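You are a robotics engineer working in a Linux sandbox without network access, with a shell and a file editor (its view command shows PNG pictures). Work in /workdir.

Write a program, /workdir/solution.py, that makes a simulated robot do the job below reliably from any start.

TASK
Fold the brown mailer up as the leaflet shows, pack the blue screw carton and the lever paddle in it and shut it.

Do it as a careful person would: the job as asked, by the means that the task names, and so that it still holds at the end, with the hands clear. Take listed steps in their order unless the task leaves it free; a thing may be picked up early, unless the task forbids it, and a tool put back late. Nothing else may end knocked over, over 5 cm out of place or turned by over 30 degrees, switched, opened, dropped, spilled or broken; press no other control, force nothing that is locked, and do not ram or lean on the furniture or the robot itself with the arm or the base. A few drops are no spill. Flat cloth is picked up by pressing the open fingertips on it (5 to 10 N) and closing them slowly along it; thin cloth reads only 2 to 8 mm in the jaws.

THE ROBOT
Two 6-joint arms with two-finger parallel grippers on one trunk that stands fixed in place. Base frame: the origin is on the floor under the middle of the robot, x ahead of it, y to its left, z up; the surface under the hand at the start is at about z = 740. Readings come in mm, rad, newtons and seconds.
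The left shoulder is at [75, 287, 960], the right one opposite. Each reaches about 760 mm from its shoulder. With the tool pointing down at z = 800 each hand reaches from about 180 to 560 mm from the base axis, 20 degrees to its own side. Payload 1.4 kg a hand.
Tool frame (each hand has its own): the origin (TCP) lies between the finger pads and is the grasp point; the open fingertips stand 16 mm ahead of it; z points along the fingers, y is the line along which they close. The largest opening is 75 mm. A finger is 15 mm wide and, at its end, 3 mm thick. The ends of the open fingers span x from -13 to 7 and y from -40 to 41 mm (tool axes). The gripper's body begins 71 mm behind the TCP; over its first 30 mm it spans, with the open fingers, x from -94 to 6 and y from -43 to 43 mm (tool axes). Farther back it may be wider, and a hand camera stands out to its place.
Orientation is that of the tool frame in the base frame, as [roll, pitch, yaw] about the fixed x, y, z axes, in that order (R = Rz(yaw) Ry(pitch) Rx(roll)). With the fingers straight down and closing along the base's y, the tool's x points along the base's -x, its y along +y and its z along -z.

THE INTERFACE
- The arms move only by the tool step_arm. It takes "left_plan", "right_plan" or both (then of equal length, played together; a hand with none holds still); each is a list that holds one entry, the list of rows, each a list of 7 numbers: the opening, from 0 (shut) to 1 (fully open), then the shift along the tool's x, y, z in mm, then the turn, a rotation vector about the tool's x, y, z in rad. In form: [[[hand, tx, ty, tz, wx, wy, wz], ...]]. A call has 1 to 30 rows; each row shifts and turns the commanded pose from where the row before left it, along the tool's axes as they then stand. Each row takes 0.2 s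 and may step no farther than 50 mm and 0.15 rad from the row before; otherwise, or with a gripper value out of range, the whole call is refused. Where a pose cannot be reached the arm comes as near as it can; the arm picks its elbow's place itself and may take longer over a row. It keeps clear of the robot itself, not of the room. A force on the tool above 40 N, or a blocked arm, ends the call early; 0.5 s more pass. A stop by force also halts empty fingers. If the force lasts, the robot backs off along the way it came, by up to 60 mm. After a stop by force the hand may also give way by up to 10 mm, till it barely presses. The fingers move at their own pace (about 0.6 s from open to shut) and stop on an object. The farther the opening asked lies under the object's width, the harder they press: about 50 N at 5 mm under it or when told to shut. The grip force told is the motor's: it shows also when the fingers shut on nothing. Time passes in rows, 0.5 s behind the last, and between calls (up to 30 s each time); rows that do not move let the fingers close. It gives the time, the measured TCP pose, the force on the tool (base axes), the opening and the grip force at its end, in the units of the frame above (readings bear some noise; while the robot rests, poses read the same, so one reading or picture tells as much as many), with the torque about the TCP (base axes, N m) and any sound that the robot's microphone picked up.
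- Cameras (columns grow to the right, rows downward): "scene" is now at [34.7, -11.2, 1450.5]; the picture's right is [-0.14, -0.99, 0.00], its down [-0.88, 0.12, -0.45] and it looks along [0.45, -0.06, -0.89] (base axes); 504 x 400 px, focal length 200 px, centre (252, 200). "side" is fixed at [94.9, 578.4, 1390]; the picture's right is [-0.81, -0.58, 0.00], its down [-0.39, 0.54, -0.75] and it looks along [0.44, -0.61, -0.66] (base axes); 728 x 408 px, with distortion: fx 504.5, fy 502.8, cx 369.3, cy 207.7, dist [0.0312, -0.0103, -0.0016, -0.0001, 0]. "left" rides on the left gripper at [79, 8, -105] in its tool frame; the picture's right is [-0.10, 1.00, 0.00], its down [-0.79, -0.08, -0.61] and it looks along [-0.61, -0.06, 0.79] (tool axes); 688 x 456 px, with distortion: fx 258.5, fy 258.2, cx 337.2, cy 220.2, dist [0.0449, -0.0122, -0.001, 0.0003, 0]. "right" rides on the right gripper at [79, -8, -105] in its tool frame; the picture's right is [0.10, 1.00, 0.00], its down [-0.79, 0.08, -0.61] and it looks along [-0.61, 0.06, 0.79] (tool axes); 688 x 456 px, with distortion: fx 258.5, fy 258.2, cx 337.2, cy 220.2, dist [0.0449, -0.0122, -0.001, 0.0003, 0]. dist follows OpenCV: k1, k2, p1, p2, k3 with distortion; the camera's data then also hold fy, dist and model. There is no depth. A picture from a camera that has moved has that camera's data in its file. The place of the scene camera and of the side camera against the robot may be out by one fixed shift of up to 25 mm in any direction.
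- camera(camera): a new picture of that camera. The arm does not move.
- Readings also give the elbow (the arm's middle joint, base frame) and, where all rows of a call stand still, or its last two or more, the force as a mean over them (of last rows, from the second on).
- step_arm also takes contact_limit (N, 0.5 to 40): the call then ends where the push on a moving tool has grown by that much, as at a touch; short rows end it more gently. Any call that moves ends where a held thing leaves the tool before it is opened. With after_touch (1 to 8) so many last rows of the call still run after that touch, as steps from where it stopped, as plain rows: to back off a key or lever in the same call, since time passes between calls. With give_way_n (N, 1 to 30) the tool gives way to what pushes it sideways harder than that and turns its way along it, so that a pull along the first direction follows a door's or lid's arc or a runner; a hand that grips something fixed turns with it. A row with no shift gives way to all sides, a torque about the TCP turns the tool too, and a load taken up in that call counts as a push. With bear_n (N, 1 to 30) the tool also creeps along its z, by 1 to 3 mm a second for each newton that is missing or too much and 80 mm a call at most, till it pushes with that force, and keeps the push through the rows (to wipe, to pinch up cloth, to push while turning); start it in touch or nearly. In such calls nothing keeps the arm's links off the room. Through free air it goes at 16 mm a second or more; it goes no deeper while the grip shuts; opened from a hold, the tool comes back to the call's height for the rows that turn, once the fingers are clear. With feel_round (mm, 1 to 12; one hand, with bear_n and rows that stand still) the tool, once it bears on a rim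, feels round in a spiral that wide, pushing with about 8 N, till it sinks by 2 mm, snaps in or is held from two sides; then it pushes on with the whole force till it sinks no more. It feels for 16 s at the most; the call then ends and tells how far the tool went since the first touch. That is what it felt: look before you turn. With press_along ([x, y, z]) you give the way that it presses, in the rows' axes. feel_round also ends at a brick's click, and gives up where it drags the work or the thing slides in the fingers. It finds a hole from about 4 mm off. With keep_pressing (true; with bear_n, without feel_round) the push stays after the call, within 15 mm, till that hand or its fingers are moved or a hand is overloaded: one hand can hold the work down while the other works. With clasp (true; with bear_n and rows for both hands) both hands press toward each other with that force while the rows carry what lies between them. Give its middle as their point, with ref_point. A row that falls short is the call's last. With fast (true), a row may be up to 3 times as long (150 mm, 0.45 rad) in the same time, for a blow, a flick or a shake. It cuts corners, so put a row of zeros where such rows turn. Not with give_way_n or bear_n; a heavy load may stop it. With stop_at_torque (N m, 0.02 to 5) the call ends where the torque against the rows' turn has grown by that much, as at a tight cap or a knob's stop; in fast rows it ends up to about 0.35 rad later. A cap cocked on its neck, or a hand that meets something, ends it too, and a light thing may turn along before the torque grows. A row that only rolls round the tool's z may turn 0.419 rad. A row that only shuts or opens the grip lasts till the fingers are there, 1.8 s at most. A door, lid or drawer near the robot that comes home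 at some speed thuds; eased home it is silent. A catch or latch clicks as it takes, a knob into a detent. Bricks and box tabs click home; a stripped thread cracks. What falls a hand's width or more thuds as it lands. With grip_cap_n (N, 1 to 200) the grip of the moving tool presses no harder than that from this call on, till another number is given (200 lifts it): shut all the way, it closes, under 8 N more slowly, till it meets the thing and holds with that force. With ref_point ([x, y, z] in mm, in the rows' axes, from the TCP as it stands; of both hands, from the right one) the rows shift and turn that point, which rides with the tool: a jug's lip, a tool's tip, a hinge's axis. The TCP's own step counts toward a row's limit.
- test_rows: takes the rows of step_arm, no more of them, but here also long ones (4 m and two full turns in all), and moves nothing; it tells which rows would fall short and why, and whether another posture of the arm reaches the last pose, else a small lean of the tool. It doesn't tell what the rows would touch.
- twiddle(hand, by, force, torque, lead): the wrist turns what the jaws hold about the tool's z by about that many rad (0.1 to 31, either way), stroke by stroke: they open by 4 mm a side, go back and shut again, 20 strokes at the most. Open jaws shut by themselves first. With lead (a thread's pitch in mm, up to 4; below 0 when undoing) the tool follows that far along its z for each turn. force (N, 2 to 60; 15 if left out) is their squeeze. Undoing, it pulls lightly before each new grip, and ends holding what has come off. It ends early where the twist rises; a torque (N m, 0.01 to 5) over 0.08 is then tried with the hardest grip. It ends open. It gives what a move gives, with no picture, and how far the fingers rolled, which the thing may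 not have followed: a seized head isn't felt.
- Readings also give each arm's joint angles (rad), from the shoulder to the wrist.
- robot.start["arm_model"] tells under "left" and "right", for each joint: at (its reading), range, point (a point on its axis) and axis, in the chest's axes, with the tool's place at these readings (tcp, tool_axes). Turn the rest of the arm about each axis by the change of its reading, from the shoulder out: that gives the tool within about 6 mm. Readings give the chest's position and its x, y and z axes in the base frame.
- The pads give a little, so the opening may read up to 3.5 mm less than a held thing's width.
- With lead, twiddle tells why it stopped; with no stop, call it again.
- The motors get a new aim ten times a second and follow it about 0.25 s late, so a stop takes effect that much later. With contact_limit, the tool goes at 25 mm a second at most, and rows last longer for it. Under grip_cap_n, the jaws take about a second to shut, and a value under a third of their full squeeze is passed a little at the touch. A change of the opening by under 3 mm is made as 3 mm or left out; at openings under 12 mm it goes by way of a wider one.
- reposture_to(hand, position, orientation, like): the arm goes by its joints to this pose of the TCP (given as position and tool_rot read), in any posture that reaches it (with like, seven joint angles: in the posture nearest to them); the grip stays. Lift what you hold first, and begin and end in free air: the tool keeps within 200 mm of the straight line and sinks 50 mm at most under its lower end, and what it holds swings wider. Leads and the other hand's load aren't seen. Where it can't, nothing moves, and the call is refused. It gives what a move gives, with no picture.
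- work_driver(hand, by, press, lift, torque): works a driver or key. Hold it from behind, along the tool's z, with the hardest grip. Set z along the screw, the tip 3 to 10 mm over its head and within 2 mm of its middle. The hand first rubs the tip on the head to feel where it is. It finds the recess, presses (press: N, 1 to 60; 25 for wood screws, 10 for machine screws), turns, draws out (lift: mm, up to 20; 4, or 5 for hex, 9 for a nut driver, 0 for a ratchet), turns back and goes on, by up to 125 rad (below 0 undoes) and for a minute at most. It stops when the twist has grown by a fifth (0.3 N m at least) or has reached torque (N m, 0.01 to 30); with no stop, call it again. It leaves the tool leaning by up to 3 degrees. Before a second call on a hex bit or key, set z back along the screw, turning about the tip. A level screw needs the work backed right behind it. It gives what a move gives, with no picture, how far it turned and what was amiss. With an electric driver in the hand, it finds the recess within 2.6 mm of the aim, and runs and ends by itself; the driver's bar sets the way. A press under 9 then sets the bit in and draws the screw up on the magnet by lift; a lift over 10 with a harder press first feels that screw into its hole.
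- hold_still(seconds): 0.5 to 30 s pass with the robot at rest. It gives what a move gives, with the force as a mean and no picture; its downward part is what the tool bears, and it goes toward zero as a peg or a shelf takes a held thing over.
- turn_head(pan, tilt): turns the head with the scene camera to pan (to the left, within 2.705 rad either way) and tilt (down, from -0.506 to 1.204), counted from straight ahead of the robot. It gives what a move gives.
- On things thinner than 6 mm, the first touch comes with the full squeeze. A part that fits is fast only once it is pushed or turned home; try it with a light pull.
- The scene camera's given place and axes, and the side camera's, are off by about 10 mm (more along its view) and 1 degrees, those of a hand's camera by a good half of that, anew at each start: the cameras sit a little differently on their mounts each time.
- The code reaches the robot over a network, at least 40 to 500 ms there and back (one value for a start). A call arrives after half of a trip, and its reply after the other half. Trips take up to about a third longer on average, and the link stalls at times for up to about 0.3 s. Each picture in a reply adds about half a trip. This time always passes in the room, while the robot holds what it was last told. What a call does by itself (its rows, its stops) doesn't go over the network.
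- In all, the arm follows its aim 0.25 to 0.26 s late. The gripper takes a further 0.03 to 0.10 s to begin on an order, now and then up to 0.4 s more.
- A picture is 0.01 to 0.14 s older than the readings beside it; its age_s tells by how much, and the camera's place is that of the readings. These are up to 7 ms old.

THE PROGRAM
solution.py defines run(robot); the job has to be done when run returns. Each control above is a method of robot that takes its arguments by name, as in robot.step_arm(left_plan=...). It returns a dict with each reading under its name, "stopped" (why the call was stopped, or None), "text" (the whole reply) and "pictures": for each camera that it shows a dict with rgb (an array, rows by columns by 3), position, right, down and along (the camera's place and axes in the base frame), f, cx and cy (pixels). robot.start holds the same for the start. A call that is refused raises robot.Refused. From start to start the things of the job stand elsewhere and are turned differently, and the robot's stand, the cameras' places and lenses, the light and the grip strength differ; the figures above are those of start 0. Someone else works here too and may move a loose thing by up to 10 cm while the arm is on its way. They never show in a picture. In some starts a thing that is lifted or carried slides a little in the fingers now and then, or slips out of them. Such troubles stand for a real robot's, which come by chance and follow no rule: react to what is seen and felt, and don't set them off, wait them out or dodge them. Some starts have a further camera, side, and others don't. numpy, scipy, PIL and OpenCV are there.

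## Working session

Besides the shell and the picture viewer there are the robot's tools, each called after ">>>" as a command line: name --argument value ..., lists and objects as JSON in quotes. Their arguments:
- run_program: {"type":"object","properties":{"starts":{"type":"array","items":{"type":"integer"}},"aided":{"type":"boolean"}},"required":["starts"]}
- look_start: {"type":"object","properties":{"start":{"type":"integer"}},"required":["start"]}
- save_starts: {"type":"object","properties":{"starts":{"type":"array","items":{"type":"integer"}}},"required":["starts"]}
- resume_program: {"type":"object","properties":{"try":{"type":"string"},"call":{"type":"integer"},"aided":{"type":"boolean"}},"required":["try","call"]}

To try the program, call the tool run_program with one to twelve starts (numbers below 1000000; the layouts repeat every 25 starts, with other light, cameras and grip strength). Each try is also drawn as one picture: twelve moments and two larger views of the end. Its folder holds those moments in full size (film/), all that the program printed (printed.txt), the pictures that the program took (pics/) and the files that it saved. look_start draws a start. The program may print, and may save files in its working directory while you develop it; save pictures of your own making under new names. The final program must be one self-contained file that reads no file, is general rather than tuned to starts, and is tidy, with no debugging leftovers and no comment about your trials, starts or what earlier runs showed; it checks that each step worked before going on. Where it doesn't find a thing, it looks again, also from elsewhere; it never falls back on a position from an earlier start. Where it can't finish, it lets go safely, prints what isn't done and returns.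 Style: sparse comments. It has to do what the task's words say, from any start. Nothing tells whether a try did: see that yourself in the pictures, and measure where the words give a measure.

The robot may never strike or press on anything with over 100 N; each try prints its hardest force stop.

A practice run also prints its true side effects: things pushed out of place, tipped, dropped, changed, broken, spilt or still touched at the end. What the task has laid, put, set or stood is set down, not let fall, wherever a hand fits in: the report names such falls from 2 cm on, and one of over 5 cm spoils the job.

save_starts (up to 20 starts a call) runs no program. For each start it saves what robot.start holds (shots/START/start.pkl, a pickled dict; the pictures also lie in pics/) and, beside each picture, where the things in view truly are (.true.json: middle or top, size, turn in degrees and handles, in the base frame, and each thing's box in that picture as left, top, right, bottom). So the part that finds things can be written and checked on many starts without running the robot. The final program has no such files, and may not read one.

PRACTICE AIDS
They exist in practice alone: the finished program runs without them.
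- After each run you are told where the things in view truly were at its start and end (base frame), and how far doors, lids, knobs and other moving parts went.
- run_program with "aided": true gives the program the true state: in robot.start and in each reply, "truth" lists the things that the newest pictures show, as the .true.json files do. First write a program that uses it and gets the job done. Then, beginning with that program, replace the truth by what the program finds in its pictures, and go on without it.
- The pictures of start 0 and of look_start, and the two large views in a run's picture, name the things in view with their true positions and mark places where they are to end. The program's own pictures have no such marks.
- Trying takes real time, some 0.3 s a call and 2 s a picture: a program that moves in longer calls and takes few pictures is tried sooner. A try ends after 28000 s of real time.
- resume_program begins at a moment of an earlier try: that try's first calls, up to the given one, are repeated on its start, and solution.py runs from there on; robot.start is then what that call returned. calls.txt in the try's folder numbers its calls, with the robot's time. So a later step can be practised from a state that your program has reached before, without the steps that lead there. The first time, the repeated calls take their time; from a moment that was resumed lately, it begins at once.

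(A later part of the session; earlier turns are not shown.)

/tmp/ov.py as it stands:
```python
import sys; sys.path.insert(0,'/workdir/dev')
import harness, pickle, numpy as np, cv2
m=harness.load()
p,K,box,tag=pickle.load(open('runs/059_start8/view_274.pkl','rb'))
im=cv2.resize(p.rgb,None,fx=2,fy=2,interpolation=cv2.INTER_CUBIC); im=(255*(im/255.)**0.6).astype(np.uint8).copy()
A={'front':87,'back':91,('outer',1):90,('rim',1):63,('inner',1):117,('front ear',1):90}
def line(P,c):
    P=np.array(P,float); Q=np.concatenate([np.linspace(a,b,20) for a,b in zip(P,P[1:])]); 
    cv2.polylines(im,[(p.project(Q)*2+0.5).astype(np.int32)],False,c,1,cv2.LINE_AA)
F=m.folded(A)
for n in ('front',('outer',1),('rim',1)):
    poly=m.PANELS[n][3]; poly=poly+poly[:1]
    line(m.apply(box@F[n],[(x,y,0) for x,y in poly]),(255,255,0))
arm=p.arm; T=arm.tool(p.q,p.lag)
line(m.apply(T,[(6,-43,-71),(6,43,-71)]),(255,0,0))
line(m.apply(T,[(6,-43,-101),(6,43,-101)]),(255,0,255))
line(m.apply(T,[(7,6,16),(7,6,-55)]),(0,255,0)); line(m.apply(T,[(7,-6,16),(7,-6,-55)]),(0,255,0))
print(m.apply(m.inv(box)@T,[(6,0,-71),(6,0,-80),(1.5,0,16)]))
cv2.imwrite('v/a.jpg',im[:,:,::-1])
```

```bash
cd /workdir; cat dev/p2_see.py
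```

```text
# ---------------------------------------------------------------- the mailer's panels
# The mailer's frame: origin under the middle of its floor, x to its right, y toward the lid.

HALF_DEPTH = 56.5


def mirrored(half):
    return half + [(-x, y) for x, y in half[::-1]]


def panel_table():
    """For each panel: its parent, a point on its crease, the way it points when flat, its outline."""
    panels = {
        "floor": (None, (0, 0), 0, mirrored([(93.2, -56.5), (93.2, 56.5)])),
        "front": ("floor", (0, -56.5), -90, mirrored([(3, -111.5), (8, -115), (10, -121.4), (90, -121.4), (90, -56.5)])),
        "back": ("floor", (0, 56.5), 90, mirrored([(90, 56.5), (90, 121.4)])),
        "lid": ("back", (0, 121.4), 90, mirrored([(82.3, 121.4), (82.3, 231.1)])),
        "tuck": ("lid", (0, 231.1), 90, mirrored([(77, 231.1), (77, 270), (71.5, 283.5), (58, 289.5)])),
    }
    ear = [(90, 59.5), (141, 59.5), (141, 104), (120, 117.5), (90, 118.5)]
    wing = [(82.3, 124), (100, 129.5), (110, 137), (125, 153), (138, 170), (138, 204), (82.3, 223)]
    inner = [(165.2, 54), (227.5, 51), (227.5, 41), (230.3, 39), (230.3, 21), (227.5, 19)]
    for s in (1, -1):
        for name, parent, (x, y), shape in (
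                ("front ear", "front", (90, -89), [(x, -y) for x, y in ear]), ("back ear", "back", (90, 89), ear),
                ("wing", "lid", (82.3, 187), wing),
                ("outer", "floor", (93.2, 0), [(93.2, -58), (158.4, -58), (158.4, 58), (93.2, 58)]),
                ("rim", ("outer", s), (158.4, 0), [(158.4, -54.4), (165.2, -54.3), (165.2, 54.3), (158.4, 54.4)]),
                ("inner", ("rim", s), (165.2, 0), inner + [(x, -y) for x, y in inner[::-1]])):
            panels[name, s] = (parent, (s * x, y), 90 - 90 * s, [(s * x, y) for x, y in shape])
    return panels


PANELS = panel_table()


def crease(name):
    """A crease's frame on the flat blank: x points along the flap, z up, the origin in mid card."""
    _, (x, y), way, _ = PANELS[name]
    return pose([x, y, CARD / 2], about(UP, way))


CREASES = {name: (crease(name), inv(crease(name))) for name in PANELS}


def folded(angles):
    """Where each panel is, in the mailer's frame, for these crease angles."""
    places = {None: np.eye(4)}
    for name, (parent, *_) in PANELS.items():
        c, s = np.cos(np.radians(angles.get(name, 0))), np.sin(np.radians(angles.get(name, 0)))
        there, back = CREASES[name]
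        places[name] = places[parent] @ there @ np.array([[c, 0, -s, 0], [0, 1, 0, 0], [s, 0, c, 0], [0, 0, 0, 1]]) @ back
    del places[None]
    return places


def lineage(name):
    return [name, *lineage(PANELS[name][0])] if name else []


def edge_samples():
    """Points in mid card along all outlines: their panel, place and direction."""
    rows = []
    for k, shape in enumerate(OUTLINES):
        for a, b in zip(shape, np.roll(shape, -1, 0)):
            count = int(np.linalg.norm(b - a) / 5)
            rows += [(k, a + (b - a) * (i + 0.5) / count, unit(b - a)) for i in range(count)]
    return map(np.array, zip(*rows))


def flat_map():
    """Which panel lies at each half millimetre of the flat blank."""
    labels = np.full((1200, 1200), 255, np.uint8)
    for k, shape in enumerate(OUTLINES):
        cv2.fillPoly(labels, [np.round((shape[:, :2] + 300) * 32).astype(np.int32)], k, shift=4)
    return labels


NAMES = list(PANELS)
OUTLINES = [np.array([(x, y, CARD / 2) for x, y in PANELS[name][3]]) for name in NAMES]
OWNER, EDGE_POINTS, EDGE_WAYS = edge_samples()
FLAT_MAP = flat_map()


def placed(box, angles):
    return box @ np.array(list(folded(angles).values()))


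def first_hit(places, eye, rays):
    """How many of its own lengths each ray goes before it meets card."""
    depth = np.full(len(rays), np.inf)
    for k, T in enumerate(places):
        origin, way = apply(inv(T), eye), rays @ T[:3, :3]
        for z in (0, CARD):
            s = (z - origin[2]) / np.where(np.abs(way[:, 2]) < 1e-6, 1e-6, way[:, 2])
            x, y = np.clip((origin[:2] + s[:, None] * way[:, :2] + 300) * 2 + 0.5, 0, 1199).astype(int).T
            depth = np.where((s > 0) & (FLAT_MAP[y, x] == k), np.minimum(depth, s), depth)
    return depth


def silhouette(places, eye):
    """The mailer's outline as seen from eye: points, their outward directions and their panels."""
    R, owner = np.tile(places[OWNER, :3, :3], (2, 1, 1)), np.tile(OWNER, 2)
    points = np.einsum("nij,nj->ni", R, np.tile(EDGE_POINTS, (2, 1))) + places[owner, :3, 3]
    out = unit(np.cross(points - eye, np.einsum("nij,nj->ni", R, np.r_[EDGE_WAYS, -EDGE_WAYS])))
    points += R[:, :, 2] * np.sign((R[:, :, 2] * out).sum(1, keepdims=True)) * CARD / 2
    for step in (0.9, 6):
        free = np.isinf(first_hit(places, eye, points + step * out - eye))
        points, out, owner = points[free], out[free], owner[free]
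    return points, out, owner


# ---------------------------------------------------------------- finding things

def find_edges(picture, camera, points, out, reach):
    """How many mm further out the step from card to background lies; where none shows, nan."""
    uv = picture.project(points, camera)
    across = picture.project(points + out, camera) - uv
    scale = np.linalg.norm(across, axis=1) + 1e-6
    span = np.clip(np.ceil(reach * np.median(scale)), 2, 40)
    steps = np.arange(-span - 3, span + 3.1, 0.5)
    light, red, tone = (picture.sample(c, uv[:, None] + unit(across)[:, None] * steps[:, None]) for c in picture.channels())
    drop = np.nan_to_num(red[:, 4:-8] - red[:, 8:-4])
    fits = (tone[:, :-12] > -0.22) & (tone[:, 12:] < -0.36) & (light[:, 12:] > 0.72 * light[:, :-12])
    score = np.where(fits, drop, 0)
    rows, best = np.arange(len(uv)), np.clip(score.argmax(1), 1, score.shape[1] - 2)
    a, b, c = (drop[rows, best + k] for k in (-1, 0, 1))
    offset = steps[6:-6][best] + 0.5 * np.clip(0.5 * (a - c) / np.minimum(a - 2 * b + c, -1e-3), -1, 1)
    good = (score[rows, best] > 6) & ((points - camera[:3, 3]) @ camera[:3, 2] > 30)
    return np.where(good, offset / scale, np.nan), scale


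Fit = namedtuple("Fit", "box angles cameras covariance share")


def fit_mailer(pictures, box, angles, loose, shift, wobble, reaches=(20, 12, 8, 5, 4, 4)):
    """Fits the mailer's outline to the pictures.

    loose, shift and wobble tell how far some creases (degrees), the mailer (mm) and each camera (mm) may be off.
    """
    count = 3 + len(loose)
    spread = np.r_[shift, shift, shift / 2, list(loose.values()), np.kron(wobble, [1, 1, 1, 3, 3, 3])] + 1e-3
    moves = np.array([[crease in lineage(name) for crease in loose] for name in NAMES], float)
    x = np.zeros(len(spread))

    def state():
        return (box @ pose([x[0], x[1], 0], about(UP, x[2])), {**angles, **{n: angles.get(n, 0) + d for n, d in zip(loose, x[3:])}},
                [p.place @ nudge(d) for p, d in zip(pictures, x[count:].reshape(-1, 6))])

    for reach in reaches:
        B, bent, cameras = state()
        places = placed(B, bent)
        hinges = [places[NAMES.index(name)] @ CREASES[name][0] for name in loose]
        rows, offsets, noise = [], [], []
        for i, (picture, camera) in enumerate(zip(pictures, cameras)):
            points, out, owner = silhouette(places, camera[:3, 3])
            offset, scale = find_edges(picture, camera, points, out, reach)
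            J = np.zeros((len(points), len(x)))
            J[:, :2] = out @ box[:3, :2]
            J[:, 2] = np.radians(np.cross(points - B[:3, 3], out)[:, 2])
            for k, H in enumerate(hinges):
                J[:, 3 + k] = np.radians(np.cross(points - H[:3, 3], out) @ -H[:3, 1]) * moves[owner, k]
            J[:, count + 6 * i:][:, :6] = -np.c_[out @ camera[:3, :3], np.cross(points - camera[:3, 3], out) @ camera[:3, :3] / 1000]
            rows.append(J), offsets.append(offset), noise.append(np.hypot(0.5, 0.25 / scale))
        found = np.isfinite(np.concatenate(offsets))
        J, offset, noise = (np.concatenate(v)[found] for v in (rows, offsets, noise))
        step = np.zeros(len(x))
        for slack in (1, 0.5, 0.25, 0.25):
            weight = 0.25 / (noise ** 2 + (reach / 16) ** 2) / (1 + ((offset - J @ step) / (noise + reach * slack)) ** 2) ** 2
            covariance = np.linalg.inv(J.T @ (J * weight[:, None]) + np.diag(spread ** -2.0))
            step = covariance @ (J.T @ (weight * offset) - x / spread ** 2)
        x += step
    return Fit(*state(), covariance, (np.abs(offset - J @ step) < 2.5 * noise).sum() / len(found))


def overlap(pictures, box, angles):
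    """How much card, less how much table, the mailer would cover in the pictures (cm²)."""
    corners = [apply(T, shape) for T, shape in zip(placed(box, angles), OUTLINES)]
    ends, total = np.cumsum([len(c) for c in corners])[:-1], 0
    for picture in pictures:
        kinds, zoom = picture.kinds()
        mask = np.zeros(kinds.shape, np.uint8)
        pixels = np.clip((picture.project(np.concatenate(corners)) + 0.5) * zoom - 0.5, -2000, 2000)
        for shape in np.split(np.round(pixels * 16).astype(np.int32), ends):
            cv2.fillPoly(mask, [shape], 1, shift=4)
        total += kinds[mask > 0].sum() * (np.linalg.norm(picture.place[:3, 3] - box[:3, 3]) / picture.focal[0] / zoom) ** 2 / 100
    return total


def scan_mailer(pictures, box, angles, loose, shift):
    """A coarse search, one number at a time, for where the mailer's shape covers the most card."""
    spread = np.array([shift, shift, shift / 2, *loose.values()], float)

    def state(x):
        return box @ pose([x[0], x[1], 0], about(UP, x[2])), {**angles, **{n: angles.get(n, 0) + d for n, d in zip(loose, x[3:])}}

    x = np.zeros(len(spread))
    for width in (3, 2, 1):
        for k in np.argsort(-spread, kind="stable")[:(spread >= 4).sum()]:
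            tries = [x + d * spread[k] * np.eye(len(x))[k] for d in np.linspace(-width, width, 15)]
            x = max(tries, key=lambda t: overlap(pictures, *state(t)) - ((t / spread) ** 2).sum())
    return state(x)


class TopView:
    """A picture laid out on a level plane; what it does not show, or what the gripper may hide, is nan."""

    def __init__(self, picture, z, x, y, size):
        self.size = size
        X, Y = np.meshgrid(np.arange(*x, size), np.arange(*y, size), indexing="ij")
        self.points = np.stack([X, Y, np.full(X.shape, z)], -1)
        uv = picture.project(self.points)
        if picture.arm:
            uv[uv[..., 1] > picture.project(TIP, picture.arm.mount)[1] + 10] = -1
        self.light, _, self.tone = (picture.sample(c, uv) for c in picture.channels())

    def spread(self, image, operation, mm):
        return cv2.morphologyEx(np.nan_to_num(image).astype(np.float32), operation, np.ones((2 * int(mm / self.size) + 1,) * 2, np.uint8))

    def search(self, inside, shapes, border, smear=(0, 0)):
        """The best place and turn for a flat shape on the map inside, with a score up to 1."""
        half = int((max(np.linalg.norm(shape[:, :2], axis=1).max() for shape in shapes) + border + np.hypot(*smear)) / self.size) + 1
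        likeness = np.pad(np.where(np.isnan(self.tone), 0, 2.0 * inside - 1), half).astype(np.float32)
        best = (-np.inf, None)
        for yaw in range(0, 360, 4):
            mask = np.zeros((2 * half + 1,) * 2, np.uint8)
            for shape in shapes:
                for t in (-1, 0, 1):
                    corners = (shape[:, :2] @ about(UP, yaw)[:2, :2].T + t * np.array(smear)) / self.size + half
                    cv2.fillPoly(mask, [np.round(corners[:, ::-1] * 16).astype(np.int32)], 1, shift=4)
            ring = self.spread(mask, cv2.MORPH_DILATE, border) - mask
            match = cv2.matchTemplate(likeness, (0.6 * mask / mask.sum() - 0.4 * ring / ring.sum()).astype(np.float32), cv2.TM_CCORR)
            i, j = np.unravel_index(match.argmax(), match.shape)
            if match[i, j] > best[0]:
                best = (match[i, j], flat(*self.points[i, j, :2], yaw))
        return best


def search_blank(picture):
    view = TopView(picture, TABLE, (50, 1000), (-750, 750), 6)
    score, place = view.search(view.tone > -0.25, OUTLINES, 18)
    return place if score > 0.6 else None


def table_edge(picture):
    """How far ahead the table begins."""
    view = TopView(picture, TABLE, (140, 600), (-560, 560), 3)
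    share = ((view.tone < -0.55) & (view.light > 60)).mean(1)
    return view.points[np.argmax(share > 0.4 * share.max()), 0, 0]


def blue_and_white(view):
    blue = view.tone < -0.76
    label = (view.tone > -0.56) & (view.tone < -0.25) & (view.light > 60) & (view.spread(view.tone < -0.84, cv2.MORPH_DILATE, 75) > 0)
    return view.spread(blue | label, cv2.MORPH_CLOSE, 4)


def dark(view):
    return (view.light < 0.65 * view.spread(view.light, cv2.MORPH_CLOSE, 30)) & (view.tone > -0.85) & (view.tone < -0.15)


# hold: where along it the jaws take it; squeeze: their force; slot: its place across the box.
Item = namedtuple("Item", "name width height outline looks hold squeeze slot")
CARTON = Item("screw carton", 46, 21, np.array(mirrored([(37.5, -23), (37.5, 23)])), blue_and_white, 0, 12, -30)
PADDLE = Item("lever paddle", 37, 17, np.array(mirrored([(7, -42), (8, -17), (18, 4), (18, 35), (12, 42)]))[:, ::-1], dark, 14, 20, 35)


def search_item(picture, item, x, y):
    """Where the item lies within these bounds, or None."""
    view = TopView(picture, TABLE + item.height / 2, x, y, 3 if x[1] - x[0] > 300 else 1.5)
    ray = view.points.mean((0, 1)) - picture.place[:3, 3]
    score, place = view.search(item.looks(view), [item.outline], 9, ray[:2] / ray[2] * item.height * 0.4)
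    note('search', item.name, round(score * 100), place[:2, 3], yaw_of(place))
    return place if score > 0.55 else None


def fingertip_pixels(pictures):
    """Where the two open fingertips are in a hand camera: they stay dark whatever lies behind."""
    bright = np.percentile([cv2.GaussianBlur(p.rgb.max(2).astype(np.float32), (0, 0), 0.6) for p in pictures], 60, axis=0)
    found = []
    for side in (-1, 1):
        u, v = pictures[0].project([5, side * 39.3, 14.8], pictures[0].arm.mount).astype(int)
        window = bright[v - 45:v + 60, u - 45:u + 45]
        level = (np.percentile(window[-25:], 15) + np.median(window[:25])) / 2
        _, labels = cv2.connectedComponents((window < level).astype(np.uint8))
        rows, columns = np.nonzero(labels == np.bincount(labels[-1], labels[-1] > 0).argmax())
        end = rows < rows.min() + 5
        if rows.min() == 0 or end.sum() > 60:
            return None
        found.append([u - 45 + columns[end].mean(), v - 45 + rows[end].mean()])
    return np.array(found)


def calibrate(arms, views, tips, blanks):
    """Fits both arms' errors and the blank's places to hand pictures of the blank.

    A view is (picture, the camera's place in the blank's frame, its weight, index into blanks).
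    """
    size = len(Arm.PRIOR)
    floor = np.diag(np.array([0.6, 0.6, 0.6, 3, 3, 3]) ** 2)
    weights = [np.linalg.cholesky(np.linalg.inv(np.linalg.inv(info) + floor)).T for _, _, info, _ in views]

    def split(x):
        moved = [B @ pose([a, b, 0], about(UP, c / 3)) for B, (a, b, c) in zip(blanks, x[2 * size:].reshape(-1, 3))]
        return {arm: x[i * size:(i + 1) * size] for i, arm in enumerate(arms)}, moved

    def errors(x):
        cals, moved = split(x)
        out = []
        for (picture, place, _, index), weight in zip(views, weights):
            D = inv(moved[index] @ place) @ picture.arm.camera(picture.q, picture.lag, cals[picture.arm])
            out.append(weight @ np.r_[D[:3, 3], 1000 * turn_of(D[:3, :3])])
        for arm, cal in cals.items():
            picture = next(view[0] for view in views if view[0].arm is arm)
            seen = picture.project([[5, -39.3, 14.8], [5, 39.3, 14.8]], arm.mount @ nudge(cal[12:18]))
            out += [(seen - tips[arm]).ravel() / 0.5, (cal - Arm.PRIOR) / Arm.SPREAD]
        return np.concatenate(out)

    fit = least_squares(errors, np.r_[arms[0].cal, arms[1].cal, np.zeros(3 * len(blanks))], loss="soft_l1", f_scale=2.0, max_nfev=15)
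    cals, moved = split(fit.x)
    for arm in arms:
        arm.cal = cals[arm]
    return moved, np.sqrt((fit.fun[:6 * len(views)].reshape(-1, 6) ** 2).mean(1))
```

```bash
cd /workdir; cat dry.py; cat last.sh; nproc; free -g
```

```text
"""offline reach / clearance check of the whole job on the saved layouts"""
import sys,pickle,traceback; sys.path.insert(0,'/workdir/dev')
import numpy as np, harness, coll, glob, json
m=harness.load(); harness.DRY[0]=True
def truth(k):
    T={}
    for f in glob.glob(f'/workdir/shots/{k}/pics/*.true.json'):
        d=json.load(open(f)); d=d if isinstance(d,list) else d.get('things',d)
        for t in d: T[t['name']]=t
    return T
EDGES={}
class Dry:
    Refused=Exception
    def __getattr__(s,k): return lambda **kw:{}
GOAL={}; ROWS=[0]; SEEN=set()
def send(self,aims,grips=None,**o):
    worst=[]; hits=[(99,)]
    for i in range(max(map(len,aims.values()))):
        for arm,q in aims.items():
            arm.aim=q[min(i,len(q)-1)]
            if grips and arm in grips: arm.grip=grips[arm][min(i,len(grips[arm])-1)]; arm.opening=75*arm.grip
        L,R=self.arms; worst.append(coll.clear(L,L.aim,L.grip,R,R.aim,R.grip))
        if FREE[0] and self.box is not None and self.slack:
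            for arm in aims: hits.append(coll.to_box(m,arm,arm.aim,arm.grip,self.box,self.angles,rmin=0))
    w=np.min(worst,0); ROWS[0]+=len(worst)+4
    where=' '.join(f'{f.name}:{f.lineno}' for f in traceback.extract_stack() if ('p3' in f.filename or 'p4' in f.filename or 'p5' in f.filename) and f.name!='ensure')
    if w.min()<LIMIT and where not in SEEN: SEEN.add(where); print('  !! clearance arms/platform',w,where)
    h=min(hits,key=lambda h:h[0])
    if h[0]<BOXLIM and where+'b' not in SEEN: SEEN.add(where+'b'); print('  !! mailer',h,where)
    for arm,q in aims.items(): arm.q=arm.solve(GOAL.get(arm,arm.goal),q[-1])[0]-arm.cal[6:12]/1000
LIMIT=0; FREE=[False]; BOXLIM=6
f0=m.Rig.follow
def follow(self,paths,*a,**k): GOAL.update({x:p[-1] for x,p in paths.items()}); FREE[0]=k.get('free') and '-b' in sys.argv; f0(self,paths,*a,**k); FREE[0]=False
m.Rig.follow=follow; m.Rig.send=send; m.Rig.take=lambda s,r:r; m.Rig.look=lambda s,a=None:None
def observe(self,loose=None,hands=()):
    if self.angles.get('front')==45: self.angles['front']=60
    return 0
m.Scout.observe=observe; m.Scout.scene=lambda s:None
PLACE={}
m.Scout.find_item=lambda s,item:(s.park(),PLACE[item.name])[1]
m.search_item=lambda p,item,x,y:PLACE[item.name]
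pick0,put0=m.Packer.pick,m.Packer.put
def pick(s,item,*a):
    r=pick0(s,item,*a); s.g=r[1]; return r
def put(s,arm,item,T,over):
    put0(s,arm,item,T,over); P=T@m.inv(s.g); print('   put',item.name,PLACE[item.name][:2,3],'->',P[:2,3]) if VERB else 0; PLACE[item.name]=m.flat(*P[:2,3],m.yaw_of(P))
m.Packer.pick,m.Packer.put=pick,put
m.Sides.latch=lambda s,*a:True
def recover(s): raise SystemError
m.Job.recover=recover
VERB=True
if not VERB or '-q' in sys.argv: m.note=lambda *a:None; VERB=False
for k in [int(a) for a in sys.argv[1:] if a.isdigit()] or range(25):
    S=pickle.load(open(f'/workdir/shots/{k}/start.pkl','rb')); T=truth(k); r=Dry(); r.start=S; j=m.Job(r); ROWS[0]=0; SEEN.clear(); GOAL.clear()
    for arm in j.arms: arm.q=np.array(S[arm.name+'_joint angles'])[m.JOINTS]; arm.aim=arm.q.copy(); arm.goal=arm.tip()
    b=T['brown mailer']; j.box=m.flat(*b['centre'][:2],b['yaw'])
    p=m.Picture(S['pictures']['scene']); p.place=m.flat(*b['centre'][:2],b['yaw'])@m.inv(m.fit_mailer([p],j.box,{}, {},20,[0],(40,25,15,8,4)).box)@p.place; j.edge=m.table_edge(p)
    for item,n in ((m.CARTON,'blue screw carton'),(m.PADDLE,'lever paddle')): PLACE[item.name]=m.flat(*T[n]['centre'][:2],T[n]['yaw'])
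    print('layout',k,'edge',j.edge,b['centre'][:2],m.wrap(b['yaw']+90))
    what='survey'
    try:
        j.park()
        for arm in j.arms:
            for dx,dy,*st in m.STATIONS: j.travel({arm:j.viewpoint(arm,m.apply(j.box,[0,50,0])+[dx,arm.side*dy,0],*st)})
            j.park(arm)
        for what,step,*a in j.steps():
            for n in range(4):
                if step(*a): break
            else: print('  !! never done',what)
    except Exception as e:
        print('  !! Failed',what,repr(e),' '.join(f'{f.name}:{f.lineno}' for f in traceback.extract_tb(e.__traceback__)[1:]))
    if VERB: print('  robot s',ROWS[0]*.2)
#!/bin/bash
# last.sh [N]: logs of the last N runs
rm -f /workdir/v/sheet*; for d in $(ls -d /workdir/runs/* | tail -${1:-1}); do echo $d; cut -c1-${2:-190} $d/log.txt; tail -1 $d/calls.txt | cut -c1-80; done; for f in $d/sheet*.jpg; do [ -f $f ] && cp $f /workdir/v/; done; date
2
               total        used        free      shared  buff/cache   available
Mem:               3           0           3           0           0           3
Swap:              0           0           0
```

```bash
cd /workdir; grep -h STOPPED runs/*/log.txt | sed 's/\[ *[0-9]* STOPPED//' | cut -c1-200 | tail -22; grep -h -o "stopped[^,]*" runs/07[5-8]*/calls.txt | sort | uniq -c | tail; ls runs | tail -5; du -sh runs
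```

```text
   stopped in row 4 (left hand): the held thing left the tool; the comman forces before [5.1, -5.3, -0.2] [-0.9, 0.2, 23.5] after [0.1, -0.4, -0.2] [-0.8, -0.4, 5.9] ]
   stopped in row 4 (right hand): the held thing left the tool; the comma forces before [-2.6, 0.0, 20.9] [5.7, 8.5, -0.8] after [-0.7, 1.1, 3.7] [-0.5, 0.7, 0.0] ]
   stopped in row 4 (right hand): the held thing left the tool; the comma forces before [-0.5, 1.1, 21.6] [6.5, 7.6, 0.0] after [-0.5, 1.2, 3.9] [-0.6, 0.2, 0.6] ]
   stopped in row 7 (right hand): the held thing left the tool; the comma forces before [0.2, -0.7, 21.8] [-5.4, -5.5, 4.1] after [0.6, 0.7, 3.7] [1.4, 2.5, 0.5] ]
   stopped in row 6 (right hand): the held thing left the tool; the comma forces before [-0.3, -0.2, 24.4] [6.9, 5.5, -9.1] after [0.3, 1.5, 4.8] [1.3, 1.7, -0.1] ]
   stopped in row 5 (right hand): the arm was blocked; the commanded pose forces before [-1.9, 0.3, 18.6] [3.4, 1.9, 2.4] after [-0.5, 0.5, 1.0] [-2.0, -3.8, 7.2] ]
   stopped in row 2 (left hand): the force on the tool passed its limit a forces before [0.0, 0.3, 17.1] [2.4, 2.8, 16.8] after [-1.0, 0.7, 2.4] [-1.9, -0.8, 2.5] ]
   stopped in row 1 (left hand): the held thing left the tool; the comman forces before [-3.7, -0.7, 21.7] [-1.2, 0.5, 15.8] after [-0.7, -0.9, 3.9] [-1.9, -1.5, 3.7] ]
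   stopped in row 10 (right hand): the held thing left the tool; the comm forces before [3.9, -0.5, 4.6] [-1.5, -0.2, 7.6] after [0.1, 0.3, 0.1] [1.0, 1.5, 1.2] ]
   stopped in row 8 (left hand): the held thing left the tool; the comman forces before [0.5, -0.5, 4.3] [0.8, -1.5, -0.9] after [0.5, 0.6, -0.2] [-0.1, 0.3, -0.1] ]
   stopped in row 1 (left hand): the held thing left the tool; the comman forces before [0.5, 0.6, -0.2] [-0.1, 0.3, -0.1] after [-0.4, 0.4, 2.0] [-0.2, 0.3, -1.3] ]
   stopped in row 2 (left hand): the force on the tool passed its limit a forces before [-0.6, 0.2, 12.3] [-5.4, 3.4, -1.9] after [-1.1, -0.6, 3.9] [-0.4, -0.5, -0.3] ]
   stopped in row 7 (left hand): the held thing left the tool; the comman forces before [-1.2, -0.4, -5.9] [6.4, -2.2, 2.1] after [0.4, -0.5, 0.0] [0.0, 0.6, -0.6] ]
   stopped in row 5 (right hand): the force on the tool passed its limit  forces before [-3.7, -1.9, -1.2] [-13.8, 0.5, 29.7] after [0.2, -0.8, -0.3] [-5.9, -1.8, 2.8] ]
   stopped in row 4 (right hand): the force on the tool passed its limit  forces before [3.0, 1.1, 0.2] [5.4, 2.3, -2.5] after [-0.2, 0.6, 0.1] [-0.6, 0.2, 1.4] ]
   stopped in row 5 (left hand): the held thing left the tool; the comman forces before [4.8, -3.6, 0.5] [-1.0, 0.2, 20.9] after [-0.6, -0.8, 0.3] [-0.4, -1.7, 3.5] ]
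   stopped in row 5 (right hand): the held thing left the tool; the comma forces before [-0.3, 1.0, 20.7] [4.5, 6.5, -0.1] after [-0.3, 0.7, 4.2] [-0.3, 0.8, 1.5] ]
   stopped in row 10 (right hand): the held thing left the tool; the comm forces before [-0.7, 1.2, 19.4] [-5.4, -4.9, 4.8] after [-0.1, 1.5, 2.8] [-2.1, -0.3, 2.2] ]
   stopped in row 3 (right hand): the held thing left the tool; the comma forces before [-0.1, 1.5, 2.8] [-2.1, -0.3, 2.2] after [-1.6, 0.5, 2.1] [-0.8, -0.3, 0.9] ]
   stopped in row 9 (right hand): the force on the tool passed its limit  forces before [0.7, 0.4, -2.4] [-6.3, -5.2, 30.9] after [-0.4, -0.5, -0.6] [1.2, -0.7, 3.0] ]
   stopped in row 1 (right hand): the force on the tool passed its limit  forces before [5.8, 3.2, 2.1] [-0.1, -4.0, 38.0] after [0.1, -0.3, 0.3] [0.1, -0.1, 4.1] ]
   stopped in row 3 (right hand): the force on the tool passed its limit  forces before [-0.2, -0.6, 18.4] [-4.5, -17.4, 34.8] after [-1.5, 1.3, 3.5] [-2.2, -0.3, 6.2] ]
076_start8
077_start0
077_start4
078_start2
078_start7
2.5G	runs
```

```bash
cd /workdir; cat dev/an16.py; cat dev/an13.py | head -20; cat dev/coll.py; cat dev/ov.py
```

```text
import sys,pickle; sys.path.insert(0,'/workdir/dev')
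from an13 import *
class R: pass
for k in range(25):
    r=R(); r.start=S=pickle.load(open(f'/workdir/shots/{k}/start.pkl','rb')); j=Job(r); b=truth(k)['brown mailer']; j.box=flat(*b['centre'][:2],b['yaw'])
    out=[]
    for pitch in (0,8,16,24,30):
        best=(0,0,'')
        for arm,f in j.front_forks((pitch,)):
            if not all(map(arm.reaches,(raised(f(-5,3,0,75),75),f(-12,3,-3,60)))): continue
            top=0
            for a in range(20,60,3):
                if arm.reaches(f(-5,3,a,75)) and arm.reaches(f(-8,3,a,30)): top=a
                else: break
            best=max(best,(min(top,47),round(f.force),arm.name[0]+str(f.way)))
        out.append(best)
    print(k,b['centre'][:2],wrap(b['yaw']+90),*out)
import sys; sys.path.insert(0,'/workdir/dev')
from views import *
import json,cv2
globals().update({k:v for k,v in m.__dict__.items() if k[0]!='_' and k not in('load',)})
def truth(k):
    T={}
    for f in glob.glob(f'/workdir/shots/{k}/pics/*.true.json'):
        d=json.load(open(f)); d=d if isinstance(d,list) else d.get('things',d)
        for t in d: T[t['name']]=t
    return T
if __name__=='__main__':
  ims={'lever paddle':[],'blue screw carton':[]}
  for k in range(25):
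    T=truth(k); S=pickle.load(open(f'/workdir/shots/{k}/start.pkl','rb'))
    for name in ims:
        t=T[name]; B=flat(*t['centre'][:2],t['yaw'])
        for c in ('left','right'):
            p=Picture(S['pictures'][c]); uv=p.project(np.array(t['centre']))
            if 40<uv[0]<650 and 30<uv[1]<200:
                X,Y=np.meshgrid(np.arange(-75,75,.5),np.arange(60,-60,-.5)); P=apply(B,np.stack([X,Y,0*X+10],-1))
"""dev only: rough sphere model of the arms"""
import numpy as np
S=np.array([[3,1.5,1.5,11,5,1],[3,-4,3,-4,8,1],[3,-8,5,-22,12,1],[3,-28,5,-25,9,1],[3,-5,12,-50,13,1],[3,-45,10,-48,15,1],[3,-80,12,-52,14,1],
 [3,-10,26,-85,17,0],[3,-78,26,-85,17,0],[3,-44,22,-85,20,0],[3,-44,0,-115,28,0],[3,-44,0,-145,28,0],[3,84,0,-112,15,0],[3,45,0,-114,8,0],[3,15,0,-114,8,0],
 [2,5,0,-1,34,0],[1,70,3,9,31,0],[1,67,0,-31,31,0],[0,1,19,6,34,0],[0,0,10,-61,24,0],[0,0,0,-131,24,0],[0,0,16,-235,42,0]],float)
LK=S[:,0].astype(int)
def unit(v): return v/np.linalg.norm(v)
def frames(a,q):
    T,ax,pt=a.chain(q); c=T[:3,:3]@[-44,0,-166]+T[:3,3]; x=ax[4]*np.sign(ax[4]@(pt[4]-c))
    def F(o,z,x):
        z=unit(z); x=unit(x-z*(x@z)); M=np.eye(4); M[:3,:3]=np.array([x,np.cross(z,x),z]).T; M[:3,3]=o; return M
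    u=np.cross(x,ax[3])
    return np.array([F(pt[3],pt[3]-pt[2],np.cross(ax[3],pt[3]-pt[2])),F(c,u*np.sign(u@(c-pt[3])),x),F(c,T[:3,2],x),T])
def balls(a,q,g):
    F=frames(a,q)[LK]; out=[]
    for s in (1,-1):
        p=S[:,1:4]*[1,s,1]+s*g*37.5*S[:,5:6]*[0,1,0]; out.append(np.einsum('sij,sj->si',F[:,:3,:3],p)+F[:,:3,3])
    return np.concatenate(out),np.r_[S[:,4],S[:,4]]
def clear(L,qL,gL,R,qR,gR):
    (a,r),(b,_)=balls(L,qL,gL),balls(R,qR,gR)
    p=np.r_[a,b]; d=np.stack([p[:,0]-170,np.abs(p[:,2]-850)-35],-1)
    return (np.linalg.norm(a[:,None]-b[None],axis=-1)-r[:,None]-r).min(),(np.linalg.norm(np.maximum(d,0),axis=-1)-np.r_[r,r]).min()
_P={}
def panel_points(m):
    import cv2
    if not _P:
        for n,(_,_,_,poly) in m.PANELS.items():
            poly=np.array(poly,float); pts=[a+(b-a)*t for a,b in zip(poly,np.roll(poly,-1,0)) for t in np.linspace(0,1,2+int(np.linalg.norm(b-a)/5))]
            lo,hi=poly.min(0),poly.max(0)
            pts+=[(x,y) for x in np.arange(lo[0],hi[0],8) for y in np.arange(lo[1],hi[1],8) if cv2.pointPolygonTest(poly.astype(np.float32),(float(x),float(y)),False)>0]
            _P[n]=np.c_[np.array(pts),np.full(len(pts),1.5)]
    return _P
def to_box(m,arm,q,g,box,angles,rmin=11,skip=()):
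    """least clearance of the hand's bigger spheres to the panels: (mm, panel, sphere index)"""
    b,r=balls(arm,q,g); b=m.apply(arm.footing(arm.cal),b); idx=np.nonzero(r>=rmin)[0]; best=(1e9,)
    for n,T in m.folded(angles).items():
        if n in skip or n[0] in skip: continue
        d=np.linalg.norm(m.apply(box@T,panel_points(m)[n])[:,None]-b[idx],axis=-1).min(0)-r[idx]-1.5
        if d.min()<best[0]: best=(round(float(d.min())),n,int(idx[d.argmin()]%len(S)))
    return best
def to_table(arm,q,g):
    b,r=balls(arm,q,g); return round(float((b[:,2]-r)[r>=8].min()-740))
"""ov.py RUN_START:N ... -> v/s.jpg : crops of saved observations round the box"""
import sys,glob,pickle,cv2; sys.path.insert(0,'/workdir/dev')
import harness, numpy as np; m=harness.load()
def get(a):
    r,n=a.split(':'); r,s=r.split('_'); return pickle.load(open(f'/workdir/runs/{int(r):03d}_start{s}/obs_{n}.pkl','rb'))
def crop(p,box,half=130):
    if p.arm: return cv2.resize(p.rgb[20:400,64:624],(560,380))
    u,v=p.project(box[:3,3]+[0,0,40]); k=half*0.26; M=np.array([[280/k,0,280-u*280/k],[0,280/k,190-v*280/k]]); return cv2.warpAffine(p.rgb,M,(560,380),flags=cv2.INTER_CUBIC)
def sheet(ims,name='/workdir/v/s.jpg',cols=3):
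    cols=min(cols,len(ims)); ims=ims+[ims[0]*0]*(-len(ims)%cols); cv2.imwrite(name,np.vstack([np.hstack(ims[i:i+cols]) for i in range(0,len(ims),cols)])[:,:,::-1],[1,88])
if __name__=='__main__':
    ims=[]
    for a in sys.argv[1:]:
        P,K,box,*_=get(a)
        for p in P:
            im=(255*(crop(p,box,200)/255.)**.75).astype(np.uint8); cv2.putText(im,a,(5,20),0,.6,(255,255,0),2); ims.append(im)
    sheet(ims)
```

```bash
cd /workdir; python dev/an16.py; grep -h -A7 "STEP 2" runs/07[78]*/log.txt | grep -E "stroke|lift " | cut -c1-150;  grep -h -A9 "STEP 2" runs/07[78]*/log.txt | grep -E "front:" | cut -c1-150
```

```text
0 [409.0, -14.0] 30.0 (41, 28, 'l1') (47, 28, 'l1') (47, 27, 'l1') (47, 21, 'l1') (47, 18, 'l1')
1 [423.0, -30.0] 19.0 (29, 28, 'r1') (35, 28, 'l1') (47, 27, 'l1') (47, 21, 'l1') (47, 19, 'l1')
2 [396.0, -123.0] -14.0 (44, 28, 'r-1') (47, 28, 'r-1') (47, 28, 'r-1') (47, 28, 'r-1') (47, 28, 'r-1')
3 [449.0, -89.0] 11.0 (29, 28, 'r1') (29, 28, 'r1') (29, 28, 'r-1') (32, 28, 'r-1') (38, 17, 'l1')
4 [449.0, -25.0] -43.0 (44, 28, 'r-1') (47, 28, 'r-1') (47, 26, 'r-1') (47, 20, 'r-1') (47, 18, 'r-1')
5 [333.0, 52.0] 26.0 (47, 28, 'l1') (47, 28, 'l1') (47, 28, 'l1') (47, 22, 'l1') (47, 19, 'l1')
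6 [440.0, 163.0] -129.0 (47, 28, 'l-1') (47, 28, 'l-1') (47, 28, 'l-1') (47, 23, 'l-1') (47, 20, 'l-1')
7 [423.0, -167.0] 65.0 (44, 28, 'r1') (47, 28, 'r1') (47, 28, 'r1') (47, 28, 'r1') (47, 27, 'r1')
8 [426.0, -13.0] 11.0 (29, 28, 'r1') (32, 28, 'l1') (41, 28, 'l1') (47, 23, 'l1') (47, 20, 'l1')
9 [405.0, -69.0] -92.0 (47, 28, 'r-1') (47, 28, 'r-1') (47, 26, 'r-1') (47, 22, 'r-1') (47, 20, 'r-1')
10 [544.0, -71.0] -134.0 (0, 0, '') (0, 0, '') (0, 0, '') (0, 0, '') (47, 13, 'l-1')
11 [441.0, 53.0] 36.0 (44, 28, 'l1') (47, 28, 'l1') (47, 28, 'l1') (47, 22, 'l1') (47, 19, 'l1')
12 [435.0, 82.0] -13.0 (32, 28, 'l-1') (29, 28, 'l1') (32, 28, 'l1') (38, 20, 'r-1') (47, 17, 'r-1')
13 [447.0, -45.0] -55.0 (47, 28, 'r-1') (47, 28, 'r-1') (47, 26, 'r-1') (47, 20, 'r-1') (47, 18, 'r-1')
14 [422.0, 19.0] -19.0 (29, 28, 'r-1') (38, 28, 'r-1') (47, 28, 'r-1') (47, 22, 'r-1') (47, 19, 'r-1')
15 [395.0, 48.0] 34.0 (47, 28, 'l1') (47, 28, 'l1') (47, 28, 'l1') (47, 24, 'l1') (47, 20, 'l1')
16 [402.0, -59.0] 26.0 (32, 28, 'r1') (44, 28, 'l1') (47, 25, 'l1') (47, 20, 'l1') (47, 17, 'l1')
17 [357.0, -41.0] 39.0 (47, 28, 'l1') (47, 28, 'l1') (47, 27, 'l1') (47, 19, 'l1') (47, 17, 'l1')
18 [464.0, 69.0] 12.0 (29, 28, 'l1') (32, 28, 'l1') (38, 28, 'l1') (44, 26, 'l1') (47, 23, 'l1')
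19 [338.0, -75.0] 23.0 (47, 28, 'l1') (47, 28, 'l1') (47, 27, 'l1') (47, 20, 'l1') (47, 28, 'r-1')
20 [371.0, 19.0] -31.0 (47, 28, 'r-1') (47, 28, 'r-1') (47, 28, 'r-1') (47, 22, 'r-1') (47, 19, 'r-1')
21 [474.0, -111.0] -8.0 (32, 28, 'r1') (32, 28, 'r-1') (35, 28, 'r-1') (38, 28, 'r-1') (41, 27, 'r-1')
22 [512.0, -150.0] -119.0 (0, 0, '') (0, 0, '') (0, 0, '') (47, 19, 'r-1') (47, 18, 'r-1')
23 [434.0, 96.0] -40.0 (32, 28, 'l1') (29, 28, 'l1') (47, 21, 'r-1') (47, 17, 'r-1') (47, 15, 'r-1')
24 [446.0, -204.0] 54.0 (41, 28, 'r1') (44, 28, 'r1') (47, 28, 'r1') (47, 28, 'r1') (47, 28, 'r1')
== lift the front wall call 73 t 121.8
lift 8 28
#84 stroke | box -0 -1 -0 | front=37 | tip 25 2 21 off -4 2 0 F -12 8 -31 o68 g9
#87 stroke | box 0 -2 -0 | front=61 | tip 22 1 24 off -4 1 -1 F -16 14 -31 o63 g8
#90 stroke | box -0 -3 -0 | front=96 | tip 14 1 16 off -8 1 -7 F -12 11 -29 o38 g0
== lift the front wall call 78 t 121.9
lift 0 28
#88 stroke | box -0 -1 0 | front=38 | tip 26 -2 20 off -4 -2 1 F -6 -2 -31 o66 g10
#91 stroke | box -0 -3 0 | front=62 | tip 23 -2 23 off -2 -2 -0 F -10 -10 -31 o62 g9
#94 stroke | box -0 -4 0 | front=125 | tip 5 -2 5 off -17 -2 -16 F -7 -9 -27 o4 g0
== lift the front wall call 75 t 138.4
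lift 8 28
#86 stroke | box 0 -1 -0 | front=37 | tip 23 -1 22 off -7 -1 1 F -17 -6 -32 o67 g8
#89 stroke | box 1 -2 -0 | front=61 | tip 21 0 24 off -4 0 -1 F -18 -7 -31 o61 g8
#92 stroke | box -0 -2 -0 | front=112 | tip 6 -0 9 off -13 -0 -11 F -20 -7 -30 o18 g10
== lift the front wall call 62 t 110.2
lift 0 28
#72 stroke | box 0 -1 0 | front=38 | tip 26 1 20 off -4 1 -0 F -15 6 -31 o68 g11
lift the front wall a move was cut short: stopped in row 9 (right hand): the force on the tool passed its limit at 40 N (the readings are from after t
#94 obs err [-0.3 -0.1] 0.3 moved [ 0.2 -1.6] 0.3 share 93 front:49/49 | front=49
#98 obs err [-0.2 -0.2] -0.1 moved [-0.4 -4.4] 0.1 share 95 front:63/63 | front=63
#99 obs err [-0.6  0.4] 0.0 moved [-2.2  3.2] 0.0 share 97 front:56/57 | front=57
#81 obs err [-0.5  0.2] -0.6 moved [  3.5 -17.8] -3.6 share 95 front:66/65 | front=65
```

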